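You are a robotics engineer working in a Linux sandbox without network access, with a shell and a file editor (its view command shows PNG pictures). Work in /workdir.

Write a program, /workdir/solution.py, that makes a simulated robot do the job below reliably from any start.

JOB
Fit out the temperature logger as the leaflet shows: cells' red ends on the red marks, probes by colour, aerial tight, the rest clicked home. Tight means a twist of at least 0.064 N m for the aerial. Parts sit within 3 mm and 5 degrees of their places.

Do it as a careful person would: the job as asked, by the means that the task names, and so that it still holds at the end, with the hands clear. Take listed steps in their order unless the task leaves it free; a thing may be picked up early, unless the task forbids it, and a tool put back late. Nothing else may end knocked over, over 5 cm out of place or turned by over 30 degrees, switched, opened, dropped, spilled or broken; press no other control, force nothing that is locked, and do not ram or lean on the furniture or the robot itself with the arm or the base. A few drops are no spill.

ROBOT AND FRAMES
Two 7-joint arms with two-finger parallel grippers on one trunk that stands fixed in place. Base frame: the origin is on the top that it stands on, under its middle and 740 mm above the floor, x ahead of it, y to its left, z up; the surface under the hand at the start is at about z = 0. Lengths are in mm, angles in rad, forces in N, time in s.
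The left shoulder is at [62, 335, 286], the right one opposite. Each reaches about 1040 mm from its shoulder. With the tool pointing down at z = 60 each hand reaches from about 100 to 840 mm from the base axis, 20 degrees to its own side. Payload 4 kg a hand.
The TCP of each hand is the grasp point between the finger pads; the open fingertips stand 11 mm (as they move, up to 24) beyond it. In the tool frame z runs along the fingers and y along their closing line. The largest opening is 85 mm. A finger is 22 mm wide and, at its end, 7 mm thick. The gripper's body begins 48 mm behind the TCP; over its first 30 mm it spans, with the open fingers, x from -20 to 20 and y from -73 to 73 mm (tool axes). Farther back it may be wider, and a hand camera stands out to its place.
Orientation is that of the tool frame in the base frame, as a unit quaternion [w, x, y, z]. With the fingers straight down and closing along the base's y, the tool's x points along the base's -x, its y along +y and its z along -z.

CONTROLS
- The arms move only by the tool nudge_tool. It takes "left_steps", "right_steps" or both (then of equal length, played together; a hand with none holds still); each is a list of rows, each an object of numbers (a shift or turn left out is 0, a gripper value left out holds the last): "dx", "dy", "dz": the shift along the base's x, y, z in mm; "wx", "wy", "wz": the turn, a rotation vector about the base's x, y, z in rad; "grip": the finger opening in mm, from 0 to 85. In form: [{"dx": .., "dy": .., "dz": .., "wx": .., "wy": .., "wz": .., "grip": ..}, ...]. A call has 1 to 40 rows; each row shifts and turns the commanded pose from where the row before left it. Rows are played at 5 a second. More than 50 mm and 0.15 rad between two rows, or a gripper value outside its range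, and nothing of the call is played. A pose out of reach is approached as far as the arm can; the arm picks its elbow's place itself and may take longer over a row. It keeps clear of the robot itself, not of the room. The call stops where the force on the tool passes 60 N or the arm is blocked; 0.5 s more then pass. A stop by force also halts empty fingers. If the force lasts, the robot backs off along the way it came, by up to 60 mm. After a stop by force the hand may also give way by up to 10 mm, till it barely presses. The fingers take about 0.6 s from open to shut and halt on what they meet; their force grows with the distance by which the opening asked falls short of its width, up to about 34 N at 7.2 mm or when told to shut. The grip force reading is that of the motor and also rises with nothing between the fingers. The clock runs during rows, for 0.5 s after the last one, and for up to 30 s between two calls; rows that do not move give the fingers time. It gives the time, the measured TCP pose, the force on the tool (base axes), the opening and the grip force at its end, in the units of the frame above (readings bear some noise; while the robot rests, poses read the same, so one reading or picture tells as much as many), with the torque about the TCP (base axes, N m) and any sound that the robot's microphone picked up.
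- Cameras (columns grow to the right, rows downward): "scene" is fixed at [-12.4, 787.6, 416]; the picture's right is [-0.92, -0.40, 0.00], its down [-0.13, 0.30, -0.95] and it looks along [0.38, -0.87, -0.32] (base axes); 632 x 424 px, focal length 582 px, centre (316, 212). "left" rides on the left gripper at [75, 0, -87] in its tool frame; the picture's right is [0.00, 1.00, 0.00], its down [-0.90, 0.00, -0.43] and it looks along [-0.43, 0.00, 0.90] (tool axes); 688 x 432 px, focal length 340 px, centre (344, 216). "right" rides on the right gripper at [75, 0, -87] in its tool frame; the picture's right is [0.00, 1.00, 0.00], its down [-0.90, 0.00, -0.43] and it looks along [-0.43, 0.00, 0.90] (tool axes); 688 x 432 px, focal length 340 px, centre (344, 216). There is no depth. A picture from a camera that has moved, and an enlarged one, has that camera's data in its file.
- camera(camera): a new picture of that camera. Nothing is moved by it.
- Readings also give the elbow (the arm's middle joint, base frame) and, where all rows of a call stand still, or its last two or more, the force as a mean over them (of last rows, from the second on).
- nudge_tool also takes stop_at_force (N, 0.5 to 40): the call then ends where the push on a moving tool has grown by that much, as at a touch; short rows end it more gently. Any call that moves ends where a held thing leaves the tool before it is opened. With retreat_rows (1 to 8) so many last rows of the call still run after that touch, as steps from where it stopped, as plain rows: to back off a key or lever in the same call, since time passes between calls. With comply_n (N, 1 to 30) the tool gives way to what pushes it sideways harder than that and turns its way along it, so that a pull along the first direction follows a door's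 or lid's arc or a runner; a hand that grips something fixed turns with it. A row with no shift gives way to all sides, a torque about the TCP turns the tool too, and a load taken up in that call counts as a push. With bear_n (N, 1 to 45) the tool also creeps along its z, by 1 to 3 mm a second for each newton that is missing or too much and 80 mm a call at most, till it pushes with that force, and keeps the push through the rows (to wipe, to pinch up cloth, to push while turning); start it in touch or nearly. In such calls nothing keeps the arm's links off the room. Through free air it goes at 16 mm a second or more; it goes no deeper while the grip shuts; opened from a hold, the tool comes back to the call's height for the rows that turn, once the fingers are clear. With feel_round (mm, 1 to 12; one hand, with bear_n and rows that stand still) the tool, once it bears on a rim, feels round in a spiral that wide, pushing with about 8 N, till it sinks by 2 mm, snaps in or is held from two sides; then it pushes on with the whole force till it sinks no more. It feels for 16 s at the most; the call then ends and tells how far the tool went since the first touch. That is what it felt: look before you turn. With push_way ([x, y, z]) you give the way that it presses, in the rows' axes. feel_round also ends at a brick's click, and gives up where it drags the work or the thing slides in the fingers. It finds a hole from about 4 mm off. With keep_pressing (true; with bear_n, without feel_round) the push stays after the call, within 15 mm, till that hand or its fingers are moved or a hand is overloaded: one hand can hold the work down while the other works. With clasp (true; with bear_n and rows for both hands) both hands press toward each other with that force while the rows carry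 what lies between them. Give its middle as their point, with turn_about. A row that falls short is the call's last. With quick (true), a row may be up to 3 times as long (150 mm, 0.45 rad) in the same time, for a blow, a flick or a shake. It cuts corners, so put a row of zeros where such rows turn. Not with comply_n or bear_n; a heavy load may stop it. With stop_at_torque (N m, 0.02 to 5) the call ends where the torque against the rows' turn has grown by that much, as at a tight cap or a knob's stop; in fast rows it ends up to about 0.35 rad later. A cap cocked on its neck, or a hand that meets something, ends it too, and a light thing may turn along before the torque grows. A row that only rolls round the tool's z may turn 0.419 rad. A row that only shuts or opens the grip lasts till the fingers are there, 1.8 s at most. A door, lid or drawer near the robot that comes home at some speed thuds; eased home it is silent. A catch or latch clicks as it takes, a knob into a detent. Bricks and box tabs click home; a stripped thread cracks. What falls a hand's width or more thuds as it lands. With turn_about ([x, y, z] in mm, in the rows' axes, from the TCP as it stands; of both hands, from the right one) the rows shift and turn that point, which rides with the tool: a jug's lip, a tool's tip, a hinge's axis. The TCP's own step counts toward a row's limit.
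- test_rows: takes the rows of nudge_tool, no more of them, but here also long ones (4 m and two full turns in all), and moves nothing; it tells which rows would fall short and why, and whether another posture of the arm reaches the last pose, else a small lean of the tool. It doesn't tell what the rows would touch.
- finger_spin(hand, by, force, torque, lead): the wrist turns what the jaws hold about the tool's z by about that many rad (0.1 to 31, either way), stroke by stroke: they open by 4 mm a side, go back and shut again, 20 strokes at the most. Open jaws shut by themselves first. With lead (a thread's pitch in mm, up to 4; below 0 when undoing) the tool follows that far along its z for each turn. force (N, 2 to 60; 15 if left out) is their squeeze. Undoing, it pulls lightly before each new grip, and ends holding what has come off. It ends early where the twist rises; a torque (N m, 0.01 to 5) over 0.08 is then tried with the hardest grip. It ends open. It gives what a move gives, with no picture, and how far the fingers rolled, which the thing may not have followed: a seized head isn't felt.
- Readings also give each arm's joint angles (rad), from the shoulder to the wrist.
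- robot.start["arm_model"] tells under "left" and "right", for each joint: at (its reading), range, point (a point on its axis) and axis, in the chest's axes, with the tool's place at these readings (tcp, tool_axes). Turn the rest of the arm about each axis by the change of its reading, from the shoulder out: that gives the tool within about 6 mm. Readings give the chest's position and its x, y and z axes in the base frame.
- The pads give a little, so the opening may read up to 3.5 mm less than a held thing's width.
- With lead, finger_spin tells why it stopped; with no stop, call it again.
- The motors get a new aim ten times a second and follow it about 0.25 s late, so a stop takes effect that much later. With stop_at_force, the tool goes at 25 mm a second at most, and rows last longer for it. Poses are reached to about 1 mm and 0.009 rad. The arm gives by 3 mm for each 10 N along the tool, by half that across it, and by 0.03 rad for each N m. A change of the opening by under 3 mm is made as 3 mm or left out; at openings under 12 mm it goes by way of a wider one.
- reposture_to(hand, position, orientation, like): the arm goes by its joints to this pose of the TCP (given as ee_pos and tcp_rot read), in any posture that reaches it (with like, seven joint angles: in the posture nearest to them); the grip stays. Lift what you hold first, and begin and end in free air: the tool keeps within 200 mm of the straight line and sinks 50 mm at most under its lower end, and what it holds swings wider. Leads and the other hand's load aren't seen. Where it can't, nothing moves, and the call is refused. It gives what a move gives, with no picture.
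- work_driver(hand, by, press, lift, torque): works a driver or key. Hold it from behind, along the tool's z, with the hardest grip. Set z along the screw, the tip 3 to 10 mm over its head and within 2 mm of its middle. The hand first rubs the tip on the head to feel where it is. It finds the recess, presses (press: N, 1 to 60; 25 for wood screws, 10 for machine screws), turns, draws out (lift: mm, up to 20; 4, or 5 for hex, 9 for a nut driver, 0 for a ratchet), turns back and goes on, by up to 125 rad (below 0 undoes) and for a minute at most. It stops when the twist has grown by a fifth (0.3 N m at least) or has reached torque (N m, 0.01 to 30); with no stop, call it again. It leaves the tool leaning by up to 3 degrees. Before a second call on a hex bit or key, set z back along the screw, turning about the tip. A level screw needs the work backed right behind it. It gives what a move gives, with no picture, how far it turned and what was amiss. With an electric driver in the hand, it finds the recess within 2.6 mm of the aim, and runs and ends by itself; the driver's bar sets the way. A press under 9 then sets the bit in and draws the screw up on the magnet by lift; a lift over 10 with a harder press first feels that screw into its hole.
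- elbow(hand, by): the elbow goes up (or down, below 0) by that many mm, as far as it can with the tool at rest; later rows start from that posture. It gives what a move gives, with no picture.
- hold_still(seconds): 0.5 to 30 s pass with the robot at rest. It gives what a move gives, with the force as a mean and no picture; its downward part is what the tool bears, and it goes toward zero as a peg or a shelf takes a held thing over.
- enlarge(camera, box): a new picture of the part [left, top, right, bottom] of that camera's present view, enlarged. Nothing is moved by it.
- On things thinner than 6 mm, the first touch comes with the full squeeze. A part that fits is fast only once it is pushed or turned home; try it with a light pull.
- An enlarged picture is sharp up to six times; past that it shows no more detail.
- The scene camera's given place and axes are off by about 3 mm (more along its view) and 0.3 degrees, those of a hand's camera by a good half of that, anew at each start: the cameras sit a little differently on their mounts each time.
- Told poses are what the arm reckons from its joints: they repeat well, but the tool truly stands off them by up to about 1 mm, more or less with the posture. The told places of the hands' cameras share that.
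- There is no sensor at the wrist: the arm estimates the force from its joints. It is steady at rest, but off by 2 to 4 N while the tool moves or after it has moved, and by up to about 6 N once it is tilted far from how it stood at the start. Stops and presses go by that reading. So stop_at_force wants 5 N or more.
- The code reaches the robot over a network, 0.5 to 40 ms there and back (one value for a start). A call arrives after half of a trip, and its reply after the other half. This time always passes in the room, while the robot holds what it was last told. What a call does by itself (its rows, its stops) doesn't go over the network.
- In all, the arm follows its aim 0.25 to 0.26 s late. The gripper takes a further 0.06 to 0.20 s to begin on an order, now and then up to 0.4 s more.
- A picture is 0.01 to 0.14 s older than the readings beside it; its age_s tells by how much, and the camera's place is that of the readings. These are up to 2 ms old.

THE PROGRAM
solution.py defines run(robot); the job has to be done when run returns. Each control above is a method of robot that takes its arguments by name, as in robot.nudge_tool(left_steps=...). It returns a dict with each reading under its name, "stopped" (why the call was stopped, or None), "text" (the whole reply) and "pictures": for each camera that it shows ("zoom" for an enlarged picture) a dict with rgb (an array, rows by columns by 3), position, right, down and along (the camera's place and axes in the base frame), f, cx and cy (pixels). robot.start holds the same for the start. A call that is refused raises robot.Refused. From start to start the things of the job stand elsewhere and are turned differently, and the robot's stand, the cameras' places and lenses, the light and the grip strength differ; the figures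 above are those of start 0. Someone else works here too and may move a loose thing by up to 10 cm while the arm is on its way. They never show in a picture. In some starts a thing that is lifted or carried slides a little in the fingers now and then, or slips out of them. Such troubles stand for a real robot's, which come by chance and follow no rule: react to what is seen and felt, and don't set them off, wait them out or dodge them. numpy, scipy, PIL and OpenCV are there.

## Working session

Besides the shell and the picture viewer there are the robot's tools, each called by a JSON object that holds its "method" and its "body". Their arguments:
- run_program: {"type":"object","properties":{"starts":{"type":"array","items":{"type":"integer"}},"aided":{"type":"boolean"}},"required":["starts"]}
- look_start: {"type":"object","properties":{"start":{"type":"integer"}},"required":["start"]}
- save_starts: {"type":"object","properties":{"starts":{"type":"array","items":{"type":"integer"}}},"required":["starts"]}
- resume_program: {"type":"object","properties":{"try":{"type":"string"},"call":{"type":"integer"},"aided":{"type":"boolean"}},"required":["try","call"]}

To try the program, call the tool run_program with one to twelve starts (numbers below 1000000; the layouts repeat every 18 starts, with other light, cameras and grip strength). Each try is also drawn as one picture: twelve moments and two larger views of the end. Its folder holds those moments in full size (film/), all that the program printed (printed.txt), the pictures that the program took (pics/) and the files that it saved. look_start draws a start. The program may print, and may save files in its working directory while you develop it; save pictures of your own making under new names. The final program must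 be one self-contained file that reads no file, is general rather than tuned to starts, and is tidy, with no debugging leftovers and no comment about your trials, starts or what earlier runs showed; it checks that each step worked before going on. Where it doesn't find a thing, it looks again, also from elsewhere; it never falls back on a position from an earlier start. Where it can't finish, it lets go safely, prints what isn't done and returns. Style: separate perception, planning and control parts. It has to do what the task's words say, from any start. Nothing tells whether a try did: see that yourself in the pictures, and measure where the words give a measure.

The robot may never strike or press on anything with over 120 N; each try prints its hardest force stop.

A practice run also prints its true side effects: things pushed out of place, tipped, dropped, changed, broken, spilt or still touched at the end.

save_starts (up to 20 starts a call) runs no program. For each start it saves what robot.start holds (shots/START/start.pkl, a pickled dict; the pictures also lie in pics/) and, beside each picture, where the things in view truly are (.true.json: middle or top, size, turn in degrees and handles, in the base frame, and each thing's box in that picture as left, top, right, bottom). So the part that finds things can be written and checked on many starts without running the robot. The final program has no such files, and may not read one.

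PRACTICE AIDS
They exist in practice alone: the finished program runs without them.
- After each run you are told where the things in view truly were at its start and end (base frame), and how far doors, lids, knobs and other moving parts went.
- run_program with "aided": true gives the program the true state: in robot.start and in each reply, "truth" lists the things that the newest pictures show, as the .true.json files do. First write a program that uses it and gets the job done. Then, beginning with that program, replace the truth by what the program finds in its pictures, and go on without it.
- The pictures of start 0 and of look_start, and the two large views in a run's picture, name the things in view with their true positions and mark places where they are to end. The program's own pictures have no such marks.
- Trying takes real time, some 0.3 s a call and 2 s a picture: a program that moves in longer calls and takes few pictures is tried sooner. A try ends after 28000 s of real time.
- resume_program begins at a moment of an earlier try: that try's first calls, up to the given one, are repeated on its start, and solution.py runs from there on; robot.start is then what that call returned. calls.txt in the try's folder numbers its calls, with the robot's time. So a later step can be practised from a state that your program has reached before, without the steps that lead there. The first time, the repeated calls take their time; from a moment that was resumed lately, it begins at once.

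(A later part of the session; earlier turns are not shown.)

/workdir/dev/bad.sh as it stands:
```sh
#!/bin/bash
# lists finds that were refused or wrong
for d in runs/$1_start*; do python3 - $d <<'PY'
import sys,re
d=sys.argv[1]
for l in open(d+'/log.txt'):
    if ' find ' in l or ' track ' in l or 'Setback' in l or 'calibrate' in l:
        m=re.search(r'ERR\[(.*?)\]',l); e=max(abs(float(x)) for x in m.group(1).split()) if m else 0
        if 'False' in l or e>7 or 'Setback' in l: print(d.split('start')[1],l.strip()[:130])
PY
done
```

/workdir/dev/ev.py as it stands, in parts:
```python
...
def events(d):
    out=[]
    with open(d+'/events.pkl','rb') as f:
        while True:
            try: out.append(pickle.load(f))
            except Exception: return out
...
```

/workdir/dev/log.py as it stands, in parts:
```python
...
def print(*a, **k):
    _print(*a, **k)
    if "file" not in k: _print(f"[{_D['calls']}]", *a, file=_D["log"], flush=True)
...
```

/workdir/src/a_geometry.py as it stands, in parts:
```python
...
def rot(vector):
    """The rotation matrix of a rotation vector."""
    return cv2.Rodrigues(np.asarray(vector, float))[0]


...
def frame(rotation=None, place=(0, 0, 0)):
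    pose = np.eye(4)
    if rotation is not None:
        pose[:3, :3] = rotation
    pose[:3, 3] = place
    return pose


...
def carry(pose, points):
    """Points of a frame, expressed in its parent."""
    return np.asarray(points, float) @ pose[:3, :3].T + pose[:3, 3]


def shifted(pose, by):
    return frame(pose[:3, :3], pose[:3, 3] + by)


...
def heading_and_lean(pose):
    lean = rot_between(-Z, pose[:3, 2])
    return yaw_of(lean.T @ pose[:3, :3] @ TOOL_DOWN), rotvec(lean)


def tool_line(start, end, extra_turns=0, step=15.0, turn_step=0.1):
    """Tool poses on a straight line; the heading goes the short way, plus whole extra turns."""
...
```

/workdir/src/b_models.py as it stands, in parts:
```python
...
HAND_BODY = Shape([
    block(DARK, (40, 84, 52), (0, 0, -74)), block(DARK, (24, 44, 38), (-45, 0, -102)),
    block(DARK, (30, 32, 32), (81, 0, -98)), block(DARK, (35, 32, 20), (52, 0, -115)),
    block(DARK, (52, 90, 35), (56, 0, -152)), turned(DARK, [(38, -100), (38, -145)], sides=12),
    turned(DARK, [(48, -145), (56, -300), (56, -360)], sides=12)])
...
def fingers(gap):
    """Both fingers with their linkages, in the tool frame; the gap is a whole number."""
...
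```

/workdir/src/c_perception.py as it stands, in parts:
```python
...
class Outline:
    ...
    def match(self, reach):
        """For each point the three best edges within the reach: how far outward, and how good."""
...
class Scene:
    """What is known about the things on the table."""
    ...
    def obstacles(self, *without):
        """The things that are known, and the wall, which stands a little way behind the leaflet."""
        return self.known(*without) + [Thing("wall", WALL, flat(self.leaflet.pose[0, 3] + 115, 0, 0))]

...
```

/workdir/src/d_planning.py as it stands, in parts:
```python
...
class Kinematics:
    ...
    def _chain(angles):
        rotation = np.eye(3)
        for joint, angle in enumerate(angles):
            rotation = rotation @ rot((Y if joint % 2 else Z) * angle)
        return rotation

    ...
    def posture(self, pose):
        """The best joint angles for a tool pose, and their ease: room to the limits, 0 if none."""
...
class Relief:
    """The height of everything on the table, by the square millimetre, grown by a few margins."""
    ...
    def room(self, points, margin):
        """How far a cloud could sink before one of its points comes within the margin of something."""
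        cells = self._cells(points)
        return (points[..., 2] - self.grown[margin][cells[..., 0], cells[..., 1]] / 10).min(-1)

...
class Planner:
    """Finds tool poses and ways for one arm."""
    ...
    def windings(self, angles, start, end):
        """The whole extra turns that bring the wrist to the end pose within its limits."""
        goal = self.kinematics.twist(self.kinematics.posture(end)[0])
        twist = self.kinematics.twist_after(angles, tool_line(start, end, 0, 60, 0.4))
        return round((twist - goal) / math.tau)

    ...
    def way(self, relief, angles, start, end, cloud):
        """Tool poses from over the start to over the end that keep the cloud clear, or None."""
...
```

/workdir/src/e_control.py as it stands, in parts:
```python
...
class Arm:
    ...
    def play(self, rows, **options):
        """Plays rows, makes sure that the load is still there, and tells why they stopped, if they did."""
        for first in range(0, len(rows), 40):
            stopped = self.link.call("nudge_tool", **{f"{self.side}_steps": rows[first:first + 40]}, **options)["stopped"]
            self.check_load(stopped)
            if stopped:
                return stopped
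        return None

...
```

```bash
cd /workdir && t(){ echo "== $1 $2"; sed -n "$2p" runs/019_start$1/trace.txt | cut -c1-175 | sed 's/nudge_tool //; s/stopped in row/STOP/; s/(right hand).*//; s/T \[[^]]*\]//; s/  */ /g'; }; t 75 418,428; t 78 369,376; t 74 518,530; t 80 421,430; t 73 673,682; grep -h "in hand.*\(probe\|aerial\)" runs/019_start{73,74,75,78,80}/log.txt | sed -E 's/slid.*//; s/ +/ /g' | cut -c1-100
```

```text
== 75 418,428
418 657.9 right 3 [-0.4 -0.8 0.4] -> [222.1, 88.1, 95.0] F [2.1, 0.8, 0.2] gap 15.3 
419 659.1 right 3 [-0. -0.2 -0.8] -> [222.0, 87.9, 93.8] F [1.6, 0.7, 0.5] gap 15.3 
420 660.2 right 3 [ 0.1 -0. 0.4] -> [222.2, 87.9, 93.6] F [0.5, 0.2, 0.1] gap 15.3 
421 661.3 right 3 [-0.1 -0. -4.9] -> [222.2, 87.6, 88.9] F [0.6, 0.6, 1.4] gap 15.3 
422 662.4 right 3 [-0.1 0.3 -0.2] -> [222.1, 87.7, 88.9] F [0.9, 0.8, 1.2] gap 15.3 
423 663.5 right 3 [-0. 0.2 -0.2] -> [221.9, 87.9, 88.5] F [0.4, 1.4, 1.1] gap 15.3 
424 664.7 right 6 [ 0.2 -0. -10.3] {'stop_at_force': 5} -> [221.6, 88.0, 87.3] F [0.5, 1.1, 1.6] gap 15.3 STOP 3 
425 727.8 finger_spin right {'by': 31, 'force': 20, 'torque': 0.12, 'lead': 1.25} -> [222.5, 87.3, 86.0] F [2.4, 0.7, -0.1] gap 23.2 
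426 728.9 right 3 [ 0. 0. -5.] {'stop_at_force': 5} -> [222.4, 86.6, 80.3] F [2.3, 0.7, 0.1] gap 23.2 
427 769.3 finger_spin right {'by': 31, 'force': 20, 'torque': 0.12, 'lead': 1.25} -> [222.4, 87.3, 85.3] F [1.3, -0.3, -0.1] gap 23.7 the twist at th
428 770.6 right 3 [0 0 0] [29.0] -> [222.4, 87.3, 85.2] F [1.2, -0.2, -0.1] gap 28.8 
== 78 369,376
369 590.4 right 3 [-1. -0.3 -0.9] -> [431.1, 21.4, 87.2] F [0.2, -0.3, -1.2] gap 17.3 
370 591.5 right 3 [0.7 0.3 0.5] -> [431.1, 21.3, 87.0] F [-0.1, -0.7, -2.4] gap 17.3 
371 592.6 right 3 [0.7 0.4 0.7] -> [432.3, 22.0, 88.1] F [-0.8, -1.1, 0.2] gap 17.3 
372 594.1 right 6 [ -0.5 -0.3 -10.9] {'stop_at_force': 5} -> [432.5, 21.6, 85.7] F [-1.4, -1.1, -0.7] gap 17.3 STOP 5 (right hand
373 595.2 right 5 [-0.7 0.1 -8.5] {'stop_at_force': 5} -> [432.7, 21.7, 86.1] F [-0.6, -2.2, 1.0] gap 16.8 STOP 3 
374 653.6 finger_spin right {'by': 31, 'force': 20, 'torque': 0.12, 'lead': 1.25} -> [432.7, 21.8, 84.2] F [1.3, 0.7, 0.3] gap 25.3 
375 654.7 right 3 [ 0. 0. -5.] {'stop_at_force': 5} -> [432.9, 21.5, 79.0] F [-1.5, -0.3, 0.1] gap 25.3 
376 703.1 finger_spin right {'by': 31, 'force': 20, 'torque': 0.12, 'lead': 1.25} -> [430.9, 21.6, 86.0] F [-0.3, -0.9, -1.1] gap 24.0 the twist at 
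== 74 518,530
518 911.8 right 3 [ 0.6 0.1 -0.3] -> [237.6, 67.3, 81.7] F [0.6, 0.0, -1.6] gap 15.6 
519 912.9 right 3 [-0.5 0.1 -0.3] -> [237.4, 67.3, 81.4] F [0.6, 0.2, -1.8] gap 15.6 
520 914.0 right 3 [-0.3 0.1 -0. ] -> [237.0, 67.6, 81.0] F [0.6, 0.1, -1.7] gap 15.6 
521 915.2 right 3 [ 0.1 -0.2 0.4] -> [236.8, 67.5, 81.0] F [0.8, -0.1, -2.2] gap 15.6 
522 916.5 right 8 [ 0.3 -0.1 -17.1] {'stop_at_force': 5} -> [236.9, 67.6, 77.4] F [0.6, -0.5, -1.4] gap 15.6 STOP 4 (right hand
523 917.5 right 7 [ 0.2 -0.2 -13.5] {'stop_at_force': 5} -> [237.0, 67.6, 77.3] F [1.0, -0.5, -1.2] gap 15.6 STOP 3 
524 919.7 right 8 [0 0 0] {'bear_n': 22, 'push_way': [0, 0, -1]} -> [240.0, 68.9, 70.4] F [1.4, -2.3, 9.8] gap 15.6 
525 920.8 right 3 [0. 0. 2.3] -> [239.7, 68.7, 70.3] F [2.8, -0.7, 4.2] gap 15.6 
526 937.5 right 3 [0 0 0] {'bear_n': 22, 'push_way': [0, 0, -1], 'feel_round': 3} -> [239.4, 67.3, 67.0] F [4.5, -2.3, 8.2] gap 15.6 
527 938.6 right 3 [0. 0. 1.9] -> [239.3, 67.2, 67.1] F [5.1, -1.2, 4.1] gap 15.6 
528 940.4 right 3 [0 0 0] [27.8] -> [239.2, 67.2, 67.0] F [0.0, 0.6, -2.4] gap 27.6 
529 940.4 test_rows right 8 [-85.7 47.3 132.1] 
530 942.4 right 6 [ 0. 0. 80.7] -> [235.0, 66.9, 144.9] F [-0.1, 0.1, -1.1] gap 27.6 
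== 80 421,430
421 740.5 right 3 [-0.1 0.2 -0.1] -> [324.4, 46.8, 82.7] F [0.8, -1.1, 1.0] gap 15.5 
422 741.7 right 3 [ 0.1 -0.4 0. ] -> [324.4, 46.8, 82.5] F [0.5, -1.7, -0.1] gap 15.5 
423 742.8 right 3 [ 0.1 -0.4 0.2] -> [324.7, 45.8, 82.5] F [0.7, -0.8, 0.8] gap 15.5 
424 744.1 right 8 [ -0.2 0.6 -17.3] {'stop_at_force': 5} -> [324.8, 46.2, 79.3] F [2.2, -1.3, 1.3] gap 15.5 STOP 4 
425 745.2 right 7 [ -0.3 0.2 -14.1] {'stop_at_force': 5} -> [324.9, 45.8, 79.3] F [2.3, -1.9, 1.7] gap 15.5 STOP 3 
426 747.3 right 8 [0 0 0] {'bear_n': 22, 'push_way': [0, 0, -1]} -> [325.7, 47.6, 78.2] F [-1.9, -3.7, 21.4] gap 15.5 
427 748.4 right 3 [0. 0. 5.8] -> [325.4, 47.5, 76.0] F [1.6, -0.2, 4.0] gap 15.5 
428 758.4 right 3 [0 0 0] {'bear_n': 22, 'push_way': [0, 0, -1], 'feel_round': 3} -> [325.2, 46.2, 66.1] F [1.1, -0.7, -1.0] gap 15.5 snap st
429 759.5 right 3 [0. 0. 0.] -> [325.2, 46.2, 66.1] F [1.0, -1.3, -1.9] gap 15.5 
430 760.8 right 3 [0 0 0] [27.8] -> [325.5, 46.4, 66.5] F [1.8, -1.2, 1.2] gap 27.5 
== 73 673,682
673 1160.2 right 3 [-0.2 -0.3 -0.4] -> [104.4, 50.0, 86.3] F [-0.4, 0.8, 1.4] gap 15.9 
674 1161.3 right 3 [-0.3 -0.3 -0.5] -> [104.1, 48.7, 84.9] F [-1.4, 0.4, 2.9] gap 15.9 
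675 1162.5 right 3 [0. 1. 0.9] -> [104.3, 49.8, 86.0] F [0.6, 1.0, 1.1] gap 15.9 
676 1163.9 right 9 [ -0.2 -0.1 -17.7] {'stop_at_force': 5} -> [104.4, 49.6, 80.7] F [-0.7, -0.1, 1.0] gap 15.9 STOP 5 
677 1164.9 right 6 [ -0.3 0.1 -12.4] {'stop_at_force': 5} -> [104.4, 49.5, 80.7] F [-0.6, -0.1, 1.6] gap 15.9 STOP 2 (right hand
678 1167.0 right 8 [0 0 0] {'bear_n': 22, 'push_way': [0, 0, -1]} -> [104.4, 50.1, 80.2] F [-0.4, -4.3, 20.9] gap 15.9 
679 1168.1 right 3 [0. 0. 5.7] -> [104.5, 50.1, 80.1] F [-1.4, -1.1, 8.6] gap 15.9 
680 1171.3 right 3 [0 0 0] {'bear_n': 22, 'push_way': [0, 0, -1], 'feel_round': 3} -> [103.7, 49.6, 68.0] F [-0.1, -0.2, 2.3] gap 15.9 snap st
681 1172.4 right 3 [0. 0. 0.1] -> [103.8, 49.6, 68.0] F [-0.3, -0.1, 1.6] gap 15.9 
682 1173.9 right 3 [0 0 0] [27.8] -> [103.7, 49.6, 67.9] F [-0.2, 0.3, 1.0] gap 27.6 
[487 781s] in hand aerial firm [-0.2 -0.8 -0.2] ry-0.0 0.71 ERR[ 0.6 -0.3 1.4] 
[535 940s] in hand purple probe firm [-0.1 -0.8 -0.1] ry-0.0 0.37 ERR[ 1.3 -1. 0.1] 
[584 1022s] in hand green probe firm [0.1 0.3 0.1] ry-0.0 0.40 ERR[ 0.4 -0.1 0.2] 
[624 1080s] in hand yellow probe firm [0.3 0.4 0.3] ry0.0 0.37 ERR[ 0.9 -0.8 -0.1] 
[670 1156s] in hand red probe firm [ 0.2 -0.6 0.2] ry0.0 0.42 ERR[0.3 0.4 0.3] 
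[417 672s] in hand aerial firm [-0.1 0.6 -0.1] ry-0.0 0.50 ERR[ 1.1 -0.1 2.2] 
[466 847s] in hand purple probe firm [-0.1 0.9 -0.1] ry-0.0 0.41 ERR[ 0.5 -0.7 0.5] 
[515 908s] in hand green probe firm [-0.2 1.2 -0.2] ry-0.0 0.44 ERR[ 0.4 -0.6 1.5] 
[586 1030s] in hand yellow probe firm [-0.1 0.9 -0.1] ry0.0 0.44 ERR[ 0.5 -1.2 1.6] 
[631 1092s] in hand red probe firm [ 0.6 -0. 0.5] ry0.0 0.51 ERR[ 0. -0.6 0.5] 
[416 655s] in hand aerial firm [ 0.4 -0.7 0.4] ry0.0 0.74 ERR[-1.4 0.2 1.4] 
[465 822s] in hand purple probe firm [-0.2 -0.4 -0.2] ry-0.0 0.41 ERR[-0.5 -0.1 0.2] 
[509 883s] in hand green probe firm [-0.3 0.5 -0.3] ry-0.0 0.39 ERR[-0.6 -0.5 1. ] 
[554 946s] in hand yellow probe firm [-0.2 0.5 -0.2] ry0.0 0.37 ERR[-0.1 -0.6 0.4] 
[597 1003s] in hand red probe firm [ 0.1 -0.2 0.1] ry-0.0 0.36 ERR[-0.1 0.1 0.8] 
[365 585s] in hand aerial firm [ 0.2 -0.3 0.2] ry-0.0 0.83 ERR[0.8 0.6 0.1] 
[414 754s] in hand purple probe firm [-0.1 -0.7 -0.1] ry0.0 0.33 ERR[ 1. 1.1 -1. ] 
[464 818s] in hand green probe firm [-0.3 -0.4 -0.2] ry0.0 0.34 ERR[0.3 1.1 0.3] 
[509 887s] in hand yellow probe firm [-0.1 0.4 -0.1] ry0.0 0.37 ERR[ 0.4 1.2 -0.3] 
[558 959s] in hand red probe firm [-0.3 -0.4 -0.2] ry0.0 0.36 ERR[ 0.2 0.2 -0.3] 
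[370 564s] in hand aerial firm [ 0.1 -0.8 0. ] ry0.0 0.66 ERR[-0.5 -0.4 3. ] 
[417 735s] in hand purple probe firm [ 0.2 -0.4 0.2] ry0.0 0.39 ERR[-1. -1. 3.] 
[463 809s] in hand green probe firm [-0.7 -1.1 -0.6] ry-0.0 0.41 ERR[-0.5 -0.8 2.2] 
[513 884s] in hand yellow probe firm [-0. 1. 0.] ry0.0 0.44 ERR[-0.6 0.3 1.8] 
[564 956s] in hand red probe firm [-0.1 -0.4 -0.1] ry0.0 0.48 ERR[-0.3 -0.5 1.7] 
```

```bash
cd /workdir && l(){ echo "== $1"; awk -v a=$2 -v b=$3 '{n=substr($1,2)+0; if(n>=a&&n<=b)print}' runs/019_start$1/log.txt | sed -E 's/ +/ /g; s/\{.*//' | cut -c1-190; }; l 74 150 212; l 85 275 300; l 80 92 125;  l 73 318 420
```

```text
== 74
[150 256s] pick at second cell [-0.2 0.1 -0.5]r[0.1 0.2 0.2] [-2.4, -0.2, 2.4] 
[151 258s] gripped 26.00 26 
[159 272s] in hand second cell firm [ 0.4 -0.3 0.3] ry0.0 0.71 ERR[0.9 0.4 0.2] slid [-0. -0.3 1.1] ry0.2 0.71 ERR[ 1.2 0.5 -0.6] #33
[159 272s] track case [213.3 101.3 28. ] tilt0 0.71 True <2v> ERR[ 1.1 -2.5] #34
[159 272s] aim [-1. 0.5 -0.8]r[-0. 0.2 0.1] 
[168 284s] touch [0.1 0.1 6.8] [-1.8, -1.0, -1.2] 
[169 286s] bore [224.3 160.4 68.8]r[ 35.2 -164.8 3.7] [-4.0, 0.4, 16.5] 
[170 287s] pushed [ 0.4 0.1 -0.7] [-4.3, -0.8, 4.4] 0 
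[181 296s] track case [213.4 101.4 27.9] tilt0 0.58 True <3v> ERR[ 1.2 -2.5] #35
[181 296s] find second cell [186.1 142.8 49.9] tilt90 0.63 True <3v> ERR[19.1 7.8 0.9] #36
[181 296s] misfit second cell 36.30 1.04 3.13 False 
[181] Setback: there is no room to take hold of the second cell.
[190 320s] track case [213.3 101.5 28. ] tilt0 0.51 True <3v> ERR[ 1.2 -2.3] #37
[190 320s] find second cell [219.2 157.7 51.6] tilt93 0.66 True <3v> ERR[ 0.2 -0.3 0.6] #38
[190 320s] misfit second cell 0.27 2.64 0.06 False 
[199 344s] reply nudge_tool snap None 
[200 346s] bore [219.3 160. 85.7]r[-162.8 -76. -0.5] [-2.0, -6.3, 33.7] 
[201 348s] pressed second cell [-0. 1.3 -2.7] 
[212 356s] track case [213.2 100.9 28. ] tilt0 0.57 True <3v> ERR[ 1. -2.9] #39
[212 356s] track second cell [219.5 157.7 50.1] tilt90 0.77 True <3v> ERR[ 0.5 -0.3 1.1] #40
[212 356s] misfit second cell 0.51 1.13 0.00 True 
== 85
[279 449s] find memory stick [ 151.9 -220.8 5.8] tilt90 0.50 True <3v> ERR[ 0.9 -0.8 -0.2] #58
[279 449s] misfit memory stick 207.50 -41.85 1.61 False 
[279 449s] move memory stick right w19 cost 2.85 (0.14,0.14) lean 23,23 gaps 31,31 to [ 468.1 -371.9 6. ] 
[283 470s] track memory stick [ 152.2 -221. 5.8] tilt90 0.02 False <1v> ERR[ 72.2 -40. -0.2] #59
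[283] Setback: the memory stick is no longer where it was.
[293 484s] find memory stick [ 80.4 -180.9 6.4] tilt90 0.60 True <3v> ERR[0.4 0.1 0.4] #60
[293 484s] misfit memory stick 210.00 -41.28 1.60 False 
[293 484s] move memory stick right w19 cost 1.40 (0.15,0.21) lean 23,22 gaps 31,31 to [ 468.1 -371.9 6. ] 
[297 501s] track memory stick [ 80.7 -180.8 6.4] tilt90 0.58 True <1v> ERR[0.7 0.2 0.4] #61
== 80
[92 183s] find first cell [261.2 255. 14.1] tilt90 0.54 True <3v> ERR[ 0.2 -1. 1.1] #26
[92 183s] misfit first cell 127.99 -35.85 1.24 False 
[92 183s] move first cell left w26 cost 1.25 (0.50,0.16) lean 11,11 gaps 33,38 to [292.4 130.9 49.9] 
[95 191s] track first cell [261.1 255.3 14.1] tilt90 0.48 True <1v> ERR[ 0.1 -0.7 1.1] #27
[99 197s] pick at first cell [-0. 0.4 0. ]r[-0. -0.1 -0.1] [-0.5, -0.2, 2.0] 
[100 199s] gripped 26.00 26 
[103 202s] reply nudge_tool None stopped in row 4 (left hand): the held thing left the tool; the commanded pose is now the measured one 
[103] Setback: the first cell slipped out of the fingers.
[112 209s] track second cell [367.4 355.4 22.9] tilt90 0.49 True <2v> ERR[ 0.4 -1.6 -0.1] #28
[112 209s] find first cell [316.4 187.9 13.9] tilt90 0.44 True <3v> ERR[ 13.4 -34.1 0.9] #29
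[121 217s] track case [338.1 95.6 29. ] tilt0 0.59 True <3v> ERR[ 0.9 -2.2] #30
[121 217s] find first cell [303.6 221.5 14. ] tilt90 0.46 True <3v> ERR[ 0.6 -0.5 1. ] #31
[121 217s] misfit first cell 91.65 -35.90 1.55 False 
[121 217s] move first cell left w26 cost 0.67 (0.00,0.15) lean 0,0 gaps 38,38 to [293.3 130.5 49.9] 
[124 225s] track first cell [303.7 220.7 14. ] tilt90 0.57 True <1v> ERR[ 0.7 -1.3 1. ] #32
== 73
[330 509s] find memory stick [ 460.5 -400.4 5.4] tilt91 0.60 True <3v> ERR[ 1.5 -1.4 -0.6] #56
[330 509s] misfit memory stick 603.28 -41.37 1.96 False 
[330 509s] move memory stick right w19 cost 3.69 (0.92,0.77) lean 57,34 gaps 31,31 to [186.6 137.1 35.2] 
[333 523s] track memory stick [ 460.4 -399.2 5.4] tilt91 0.65 True <1v> ERR[ 1.4 -0.2 -0.6] #57
[337 528s] pick at memory stick [-0. -0.3 0.2]r[-0.1 -0.2 -0.1] [-1.8, -1.2, 4.5] 
[338 530s] gripped 19.20 19 
[339 531s] no way right False [167.7 144.5 96.3]r[ 26.9 144.1 -8.3] [-1.632, 1.365, -0.995, 2.29, 1.065, 0.007, 0.93] 
[339] [339 531s] no way right False [167.7 144.5 96.3]r[ 26.9 144.1 -8.3] [-1.632, 1.365, -0.995, 2.29, 1.065, 0.007, 0.93] 
[340] Setback: reposture_to was refused: it found no way there; nothing moved.
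[354 550s] find memory stick [ 461.6 -401.2 5.6] tilt91 0.59 True <3v> ERR[ 0.6 -1.2 -0.4] #58
[354 550s] misfit memory stick 604.45 -41.11 1.96 False 
[354 550s] move memory stick right w19 cost 3.70 (0.93,0.77) lean 58,34 gaps 31,31 to [186.6 137.1 35.2] 
[357 563s] track memory stick [ 461.6 -400. 5.6] tilt91 0.63 True <1v> ERR[ 0.6 0. -0.4] #59
[366 574s] pick at memory stick [0.5 0.3 0.1]r[ 0.6 -0.2 -0.1] [-0.7, -0.5, 1.7] 
[367 575s] gripped 19.60 19 
[368 577s] no way right False [167.7 144.5 96.3]r[ 26.9 144.1 -8.3] [-1.623, 1.351, -0.976, 2.302, 0.878, -0.03, 1.115] 
[368] [368 577s] no way right False [167.7 144.5 96.3]r[ 26.9 144.1 -8.3] [-1.623, 1.351, -0.976, 2.302, 0.878, -0.03, 1.115] 
[369] Setback: reposture_to was refused: it found no way there; nothing moved.
[384 597s] find memory stick [ 462.5 -401.7 5.5] tilt91 0.59 True <3v> ERR[ 0.5 -1.7 -0.5] #60
[384 597s] misfit memory stick 605.28 -41.26 1.95 False 
[384 597s] move memory stick right w19 cost 3.67 (0.90,0.77) lean 57,34 gaps 31,31 to [186.6 137.1 35.2] 
[387 608s] track memory stick [ 462.8 -400.1 5.5] tilt91 0.63 True <1v> ERR[ 0.8 -0.1 -0.5] #61
[392 615s] pick at memory stick [-0.6 -0.1 -0.5]r[-0.5 0.3 0.1] [0.8, 1.2, 2.4] 
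[393 616s] gripped 19.20 19 
[394 618s] no way right False [167.7 144.5 96.3]r[ 26.9 144.1 -8.3] [-1.632, 1.365, -0.979, 2.3, 0.66, -0.031, 1.332] 
[394] [394 618s] no way right False [167.7 144.5 96.3]r[ 26.9 144.1 -8.3] [-1.632, 1.365, -0.979, 2.3, 0.66, -0.031, 1.332] 
[401 640s] in hand memory stick firm [ 0.4 -0.8 0.3] ry-0.0 0.58 ERR[ 2.8 -0.8 0. ] slid [ 0.7 -0.8 -0.1] ry-1.7 0.58 ERR[ 2.4 -0.7 0.1] #62
[401 640s] track case [173.9 111.3 27.3] tilt0 0.45 True <2v> ERR[-0. 1.] #63
[401 640s] aim [-0.6 2.1 -1.2]r[-0. 0.3 0.1] 
[410 651s] touch [ 0.8 -0.3 6.4] [0.9, -1.3, 0.5] 
[411 653s] reply nudge_tool snap None 
[411 653s] bore [168.5 146.4 69.8]r[ 27. 143.4 -7.9] [0.4, -7.1, 20.2] 
[412 654s] pushed [ 0.7 -0.2 0.6] [-0.4, -6.3, 11.5] 1 
```

```bash
cd /workdir && cat > dev/w1.py <<'EOF'
exec(open('/workdir/dev/ev.py').read())
def fk(K,q):
    s=np.array(q)*K.signs
    R3=K._chain(s[:3]); R4=K._chain(s[:4]); R=K._chain(s)@K.flange
    return frame(R,K.shoulder+K.upper*R3[:,2]+K.fore*R4[:,2]+K.hand*R[:,2])
def cases(pat):
  for d in sorted(glob.glob(f'/workdir/runs/{pat}_start*')):
    E=None
    for l in open(d+'/log.txt'):
        m=re.match(r'\[(\d+) \d+s\] no way (\w+) (\w+) \[(.*?)\]r\[(.*?)\] \[(.*?)\]',l)
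        if not m: continue
        n=int(m[1]); side=m[2]; goal=frame(rot(np.radians([float(x) for x in m[5].split()])),[float(x) for x in m[4].split()]); q=eval(m[6])
        E=E or events(d); e=[e for e in E if e['views'][-1]['call']<=n][-1]
        sc=Scene(); by={t.name:t for t in [sc.case,sc.leaflet,*sc.boards,*sc.parts]}
        for k,(p,a,b) in e['things'].items(): by[k].pose=p
        P=Planner(side,AM[side],np.array([0,0,285.8])); start=fk(P.kinematics,q)
        for t in sc.parts:
            if t.pose is not None and np.linalg.norm(t.middle-start[:3,3])<55: t.pose=None
        yield d,n,P,Relief(sc.obstacles()),q,start,goal,m[3]
if __name__=='__main__':
  for d,n,P,relief,q,start,goal,had in cases(sys.argv[1]):
    K=P.kinematics
    cloud=np.concatenate([HAND_BODY.cloud,fingers(30).cloud]); w=P.way(relief,q,start,goal,cloud)
    turns=P.windings(q,start,goal)
    print(d[-2:],n,had,'start',start[:3,3].round(),'h/lean',np.degrees(heading_and_lean(start)[0]).round(),np.degrees(heading_and_lean(start)[1][:2]).round(),'goal',goal[:3,3].round(),np.degrees(heading_and_lean(goal)[0]).round(),np.degrees(heading_and_lean(goal)[1][:2]).round(),'turns',turns,'way',w and len(w))
    print('   q',np.array(q),'model',K.posture(start),'\n   goal',K.posture(goal))
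    line=[start]+tool_line(start,goal,turns,30,0.13); floor=max(p[2,3]+15-relief.room(carry(p,cloud),12) for p in line)
    print('   floor',round(floor),[round(float(K.posture(shifted(p,Z*max(0,floor-p[2,3])))[1]),2) for p in line[::3]])
  print(K.limits)
EOF
python dev/w1.py 019; grep -h "test_rows" runs/019_start7[89]/log.txt | cut -c1-330
```

```text
73 339 False start [ 448. -415.   36.] h/lean -131.0 [ 36. -45.] goal [168. 144.  96.] -21.0 [-12. -31.] turns 0 way None
   q [-1.63  1.36 -0.99  2.29  1.06  0.01  0.93] model (array([-0.93,  1.  , -0.  ,  2.29,  1.51, -1.  ,  0.36]), np.float64(0.5848951794852203)) 
   goal (array([ 1.67,  0.83, -0.  ,  1.5 ,  0.57,  1.17,  0.78]), np.float64(0.5943203175153426))
   floor 645 [0.28, 0.34, 0.49, 0.53, 0.25, 0.07, -0.95, -2.0]
73 368 False start [ 448. -415.   37.] h/lean -131.0 [ 35. -46.] goal [168. 144.  96.] -21.0 [-12. -31.] turns 0 way None
   q [-1.62  1.35 -0.98  2.3   0.88 -0.03  1.11] model (array([-0.93,  1.  , -0.  ,  2.3 ,  1.49, -1.01,  0.38]), np.float64(0.5851066623404194)) 
   goal (array([ 1.67,  0.83, -0.  ,  1.5 ,  0.57,  1.17,  0.78]), np.float64(0.5943203175153426))
   floor 646 [0.29, 0.35, 0.5, 0.53, 0.25, 0.07, -1.02, -2.0]
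73 394 False start [ 449. -417.   36.] h/lean -132.0 [ 35. -46.] goal [168. 144.  96.] -21.0 [-12. -31.] turns 0 way None
   q [-1.63  1.36 -0.98  2.3   0.66 -0.03  1.33] model (array([-0.94,  1.01,  0.  ,  2.3 ,  1.48, -1.02,  0.38]), np.float64(0.5851835055232468)) 
   goal (array([ 1.67,  0.83, -0.  ,  1.5 ,  0.57,  1.17,  0.78]), np.float64(0.5943203175153426))
   floor 651 [0.29, 0.34, 0.49, 0.52, 0.23, 0.06, -1.57, -2.0]
73 466 False start [ 552. -451.  171.] h/lean -90.0 [0. 0.] goal [ 461. -401.  124.] 46.0 [ 0. -0.] turns -1 way 39
   q [-0.7   0.71 -0.8   1.49  0.53  1.17  1.38] model (array([-0.24,  0.59,  0.  ,  1.49, -0.  ,  1.06,  1.81]), np.float64(0.5999974643993753)) 
   goal (array([-0.17,  0.47, -0.  ,  1.91, -0.  ,  0.76, -2.17]), np.float64(0.5999959083635852))
   floor 754 [-2.0, -2.0, -2.0, -2.0, -2.0, -2.0, -2.0, -2.0, -2.0, -2.0, -2.0]
74 363 False start [ 454. -416.   35.] h/lean -135.0 [ 40. -40.] goal [192.  75.  93.] 114.0 [31. 14.] turns 0 way None
   q [-1.66  1.48 -1.17  2.19  1.    0.3   0.85] model (array([-0.9 ,  0.98,  0.  ,  2.19,  1.66, -0.98,  0.03]), np.float64(0.47322648609784745)) 
   goal (array([ 0.88,  0.54,  0.  ,  2.26, -1.48,  0.52, -0.65]), np.float64(0.5852252846998872))
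   floor 146 [0.28, 0.53, 0.15, -0.16, -0.23, -0.06, 0.31, 0.59]
78 295 True start [ 370. -429.  122.] h/lean 120.0 [0. 0.] goal [ 415. -468.   54.] -135.0 [ 40. -40.] turns 0 way 23
   q [-2.55 -0.76 -1.75  2.16 -0.91  1.04  0.26] model (array([-0.31,  0.34, -0.  ,  2.16, -0.  ,  0.64, -0.74]), np.float64(0.5999835293064555)) 
   goal (array([-0.81,  0.96,  0.36,  2.13,  1.8 , -1.29, -0.01]), np.float64(0.22869030471611845))
   floor 47 [0.6, 0.6, 0.59, 0.59, 0.59, 0.59, 0.47, 0.23]
79 132 True start [317. 371. 128.] h/lean 60.0 [-0.  0.] goal [302. 477. 125.] 60.0 [ 0. -0.] turns 0 way 5
   q [-2.69 -0.26 -2.41  2.35 -0.3   0.62  2.6 ] model (array([-0.16,  0.2 ,  0.  ,  2.35, -0.  ,  0.59,  2.25]), np.float64(0.5999791792063681)) 
   goal (array([-0.54,  0.25,  0.  ,  2.29,  0.  ,  0.6 ,  2.64]), np.float64(0.41530027398167474))
   floor 65 [0.6, 0.51]
85 335 False start [ 452. -396.   36.] h/lean -135.0 [ 40. -40.] goal [216.  -8.  94.] -73.0 [-32. -10.] turns 0 way None
   q [-1.5   1.26 -0.89  2.24 -0.89  0.15  2.69] model (array([-0.87,  0.98, -0.  ,  2.24,  1.6 , -0.98,  0.09]), np.float64(0.5346553370528888)) 
   goal (array([ 1.36,  0.77, -0.  ,  1.66,  0.29,  1.25,  0.35]), np.float64(0.5970663722909691))
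   floor 146 [0.33, 0.02, -0.54, -0.32, 0.56, 0.6, 0.6]
[[-3.05  3.05]
 [-2.2   2.2 ]
 [-3.05  3.05]
 [ 0.03  2.53]
 [-3.05  3.05]
 [-2.04  2.04]
 [-3.05  3.05]]
[295 471s] test_rows right hand would fall short: row 13, 14, 15, 16, 17, 18, 19, 20, 21, 22, 23 (row 13: joint 1 at its end (1 is at the shoulder); short by 4.0 mm and 0.07 rad; another posture of the arm reaches the last pose) 
[132 222s] test_rows left hand would fall short: row 6 (row 6: joint 1, 7 at its end (1 is at the shoulder); short by 17.0 mm and 0.0 rad; another posture of the arm reaches the last pose) 
```

```bash
cd /workdir && l(){ echo "== $1"; awk -v a=$2 -v b=$3 '{n=substr($1,2)+0; if(n>=a&&n<=b)print}' runs/019_start$1/log.txt | sed -E 's/ +/ /g; s/\{.*//' | cut -c1-170; }; l 73 420 486; grep aerial runs/019_start73/log.txt | head -5 | cut -c1-150; dev/bad.sh 019
```

```text
== 73
[423 665s] track case [174. 110.8 27.2] tilt0 0.72 True <3v> ERR[0.1 0.6] #64
[423 665s] track memory stick [187.7 137.8 46.6] tilt2 0.67 True <3v> ERR[ 1.7 -0.2 -1.4] #65
[423 665s] misfit memory stick 0.13 -0.06 0.04 True 
[432 673s] find aerial [ 234.5 -191.8 53.2] tilt0 0.77 True <3v> ERR[ 1.5 -0.8 0.2] #66
[432 673s] track purple probe [ 289. -161.2 55.2] tilt0 0.58 True <3v> ERR[ 2. -1.2 0.2] #67
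[432 673s] track yellow probe [ 288.8 -199.2 55.4] tilt0 0.61 True <3v> ERR[ 1.8 -1.2 0.4] #68
[432 673s] track red probe [ 289.3 -123.1 55. ] tilt0 0.67 True <3v> ERR[ 2.3 -1.1 0. ] #69
[432 673s] misfit aerial 402.21 -27.94 0.00 False 
[432 673s] move aerial right w17 cost 1.45 (0.14,0.15) lean 23,22 gaps 29,29 to [ 460. -400. 0.] 
[436 687s] track aerial [ 234.3 -191. 53.2] tilt0 0.81 True <1v> ERR[1.3 0. 0.2] #70
[447 706s] pick at aerial [-0.1 0.1 0.2]r[-0.1 -0. -0. ] [-1.0, 0.2, 2.9] 
[448 707s] gripped 18.00 17 
[466 730s] find aerial [ 460.7 -400.7 43.3] tilt0 0.78 True <3v> ERR[ 0.7 -1.7 0.3] #71
[466 730s] misfit aerial 673.42 -37.87 0.00 False 
[466 730s] move aerial right w17 cost 2.87 (0.00,0.00) lean 0,0 gaps 29,29 to [165.1 204.3 38.6] 
[466 730s] no way right False [ 460.7 -400.7 123.9]r[ 69.9 -165.9 0. ] [-0.7, 0.71, -0.799, 1.494, 0.531, 1.169, 1.377] 
[466] [466 730s] no way right False [ 460.7 -400.7 123.9]r[ 69.9 -165.9 0. ] [-0.7, 0.71, -0.799, 1.494, 0.531, 1.169, 1.377] 
[471 750s] track aerial [ 460. -400.5 43.3] tilt0 0.72 True <1v> ERR[-0. -1.5 0.3] #72
[478 764s] pick at aerial [-0.5 0.5 -0.3]r[ 0. -0.2 0.1] [-0.6, 0.0, 0.6] 
[479 766s] gripped 15.60 17 
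[67 131s] find aerial [ 234.8 -192.1   52.6] tilt0 0.83 True <3v> ERR[ 1.8 -1.1 -0.4] #21
[432 673s] find aerial [ 234.5 -191.8   53.2] tilt0 0.77 True <3v> ERR[ 1.5 -0.8  0.2] #66
[432 673s] misfit aerial 402.21 -27.94 0.00 False 
[432 673s] move aerial right w17 cost 1.45 (0.14,0.15) lean 23,22 gaps 29,29 to [ 460. -400.    0.] 
[436 687s] track aerial [ 234.3 -191.    53.2] tilt0 0.81 True <1v> ERR[1.3 0.  0.2] #70
73 [340] Setback: reposture_to was refused: it found no way there; nothing moved.
73 [369] Setback: reposture_to was refused: it found no way there; nothing moved.
74 [181 296s] find second cell [186.1 142.8  49.9] tilt90 0.63 True <3v> ERR[19.1  7.8  0.9] #36
74 [181] Setback: there is no room to take hold of the second cell.
75 [58 100s] find second cell [316.4 190.9  13.2] tilt90 0.47 True <6v> ERR[-0.6 -4.1 -9.8] #6
75 [58 100s] find battery board [322.7 259.2   5.2] tilt0 0.23 False <6v> ERR[-45.3   9.2] #14
75 [67 137s] find battery board [198.7 -40.6   5. ] tilt0 0.00 False <3v> ERR[-169.3 -290.6] #21
75 [87 171s] track second cell [316.4 192.4  11.5] tilt90 0.38 True <5v> ERR[ -0.6  -2.6 -11.5] #25
75 [87 171s] find battery board [329.  258.2   5.3] tilt0 0.23 True <6v> ERR[-39.    8.2] #35
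76 [60 100s] find first cell [333.5 294.2  15.7] tilt90 0.46 True <6v> ERR[-0.5 -1.8 -7.3] #5
78 [60 106s] find first cell [323.1 399.   13.1] tilt90 0.53 True <6v> ERR[ 0.1 -0.  -9.9] #5
80 [103] Setback: the first cell slipped out of the fingers.
80 [112 209s] find first cell [316.4 187.9  13.9] tilt90 0.44 True <3v> ERR[ 13.4 -34.1   0.9] #29
85 [58 95s] find second cell [229.4 438.3   4.4] tilt90 0.46 True <6v> ERR[-1.6 -2.7 -8.6] #6
85 [58 95s] find memory stick [ 152.3 -218.9   13.2] tilt90 0.48 True <6v> ERR[1.3 1.1 7.2] #8
85 [78 163s] track second cell [231.8 444.1   4.5] tilt90 0.42 True <2v> ERR[ 0.8  3.1 -8.5] #23
85 [283 470s] track memory stick [ 152.2 -221.     5.8] tilt90 0.02 False <1v> ERR[ 72.2 -40.   -0.2] #59
85 [283] Setback: the memory stick is no longer where it was.
85 [612 1102s] track display [140.9 -51.2  41. ] tilt0 0.24 False <3v> ERR[ 0.9 -0.2  1. ] #112
```

```bash
cd /workdir && for s in 73 74 75 76 78 79 80 81 85; do grep -A6 "in hand cover" runs/019_start$s/log.txt | grep -E "in hand|touch|pushed|felt" | sed -E 's/^\[[0-9]+ [0-9]+s\] //; s/ +/ /g; s/in hand cover//; s/(touch|pushed) (\[[^]]*\]).*/\1 \2/' | tr '\n' ' '; echo; done; python - <<'EOF'
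import cv2,glob,numpy as np
ims=[cv2.imread(glob.glob(f'runs/019_start{s}/o*hand_cover*')[0]) for s in (78,81,73)]
cv2.imwrite('view/a.jpg',np.vstack(ims))
EOF
```

```text
 firm [-0.4 -0.6 -0.3] ry-0.1 0.67 ERR[ 1.3 1.7 -0.1] slid [-0.8 -0.7 0.7] ry-0.4 0.69 ERR[ 1.5 2. -1. ] #40 touch [ 0.6 0.5 17.8] pushed [ 0.9 2.6 -0.4] 
 firm [0.2 0.2 0.1] ry-0.0 0.55 ERR[ 0. -0.1 -0.6] slid [-0.1 -0. 0.9] ry-1.5 0.61 ERR[-0.4 -0.1 -1.3] #44 touch [-0. 0.1 1.2] pushed [-0.2 0. 0. ] 
 firm [0.3 0.6 0.3] ry-0.0 0.57 ERR[-0.1 0.1 -1. ] slid [-3.2 0.6 0.6] ry-0.2 0.66 ERR[-0.7 3.6 -1.3] #53 touch [-0. 0.3 1.3] pushed [-0.3 0.7 -0.1] 
 firm [-0.9 -0.3 -0.6] ry-0.0 0.56 ERR[2.4 0.7 0.3] slid [-1.2 -0.4 0.7] ry-0.3 0.60 ERR[ 2.8 0.8 -1. ] #40 touch [ 0.9 0.4 19. ] pushed [2.5 1.3 0.8] 
 firm [-0.8 -1.1 -0.6] ry-0.0 0.31 ERR[-0.3 -2. 5.1] slid [-2.6 0.5 6.9] ry-0.1 0.71 ERR[ 1.7 -3.3 -2.3] SLID #38 touch [ 0.9 0.3 20. ] pushed [ 0.7 -2.8 -0.8] 
 firm [ 0.3 -0.1 0.2] ry0.0 0.45 ERR[-0.6 -0.9 -1.1] slid [-2.5 0. -0.1] ry0.3 0.49 ERR[-2. -3.3 -0.8] #38 touch [-0.1 -0.4 1. ] pushed [-0.3 -0.5 -0.5] 
 firm [ 0. -0.6 0. ] ry-0.0 0.41 ERR[ 0.1 -0.5 0.5] slid [-3.3 -0.6 -0.2] ry-0.8 0.47 ERR[3.2 0.8 0.7] #45 touch [0.2 0.4 0.9] pushed [-0.1 0.8 -0.2] 
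 firm [0.4 0.8 0.3] ry-0.0 0.31 ERR[-2.2 -0.7 8.3] slid [ 2.4 -1. 8.1] ry-1.2 0.48 ERR[0.2 0.4 0.6] SLID #40  firm [-0.6 1.3 -0.4] ry-0.1 0.42 ERR[-0.3 0. 0.4] slid [-3.4 1.2 0.5] ry0.2 0.50 ERR[ 2.2 -0.9 -0.5] #42 touch [ 0.2 -0.2 1.7] pushed [-0.1 0. 0.2] 
 firm [-0.1 -0. -0.1] ry-0.0 0.54 ERR[3.7 1. 1. ] slid [-0.7 -0.1 1.3] ry0.9 0.54 ERR[ 4.2 1. -0.4] #42 touch [ 1.1 -0. 18.2] pushed [ 2.9 0.8 -0.1] 
```

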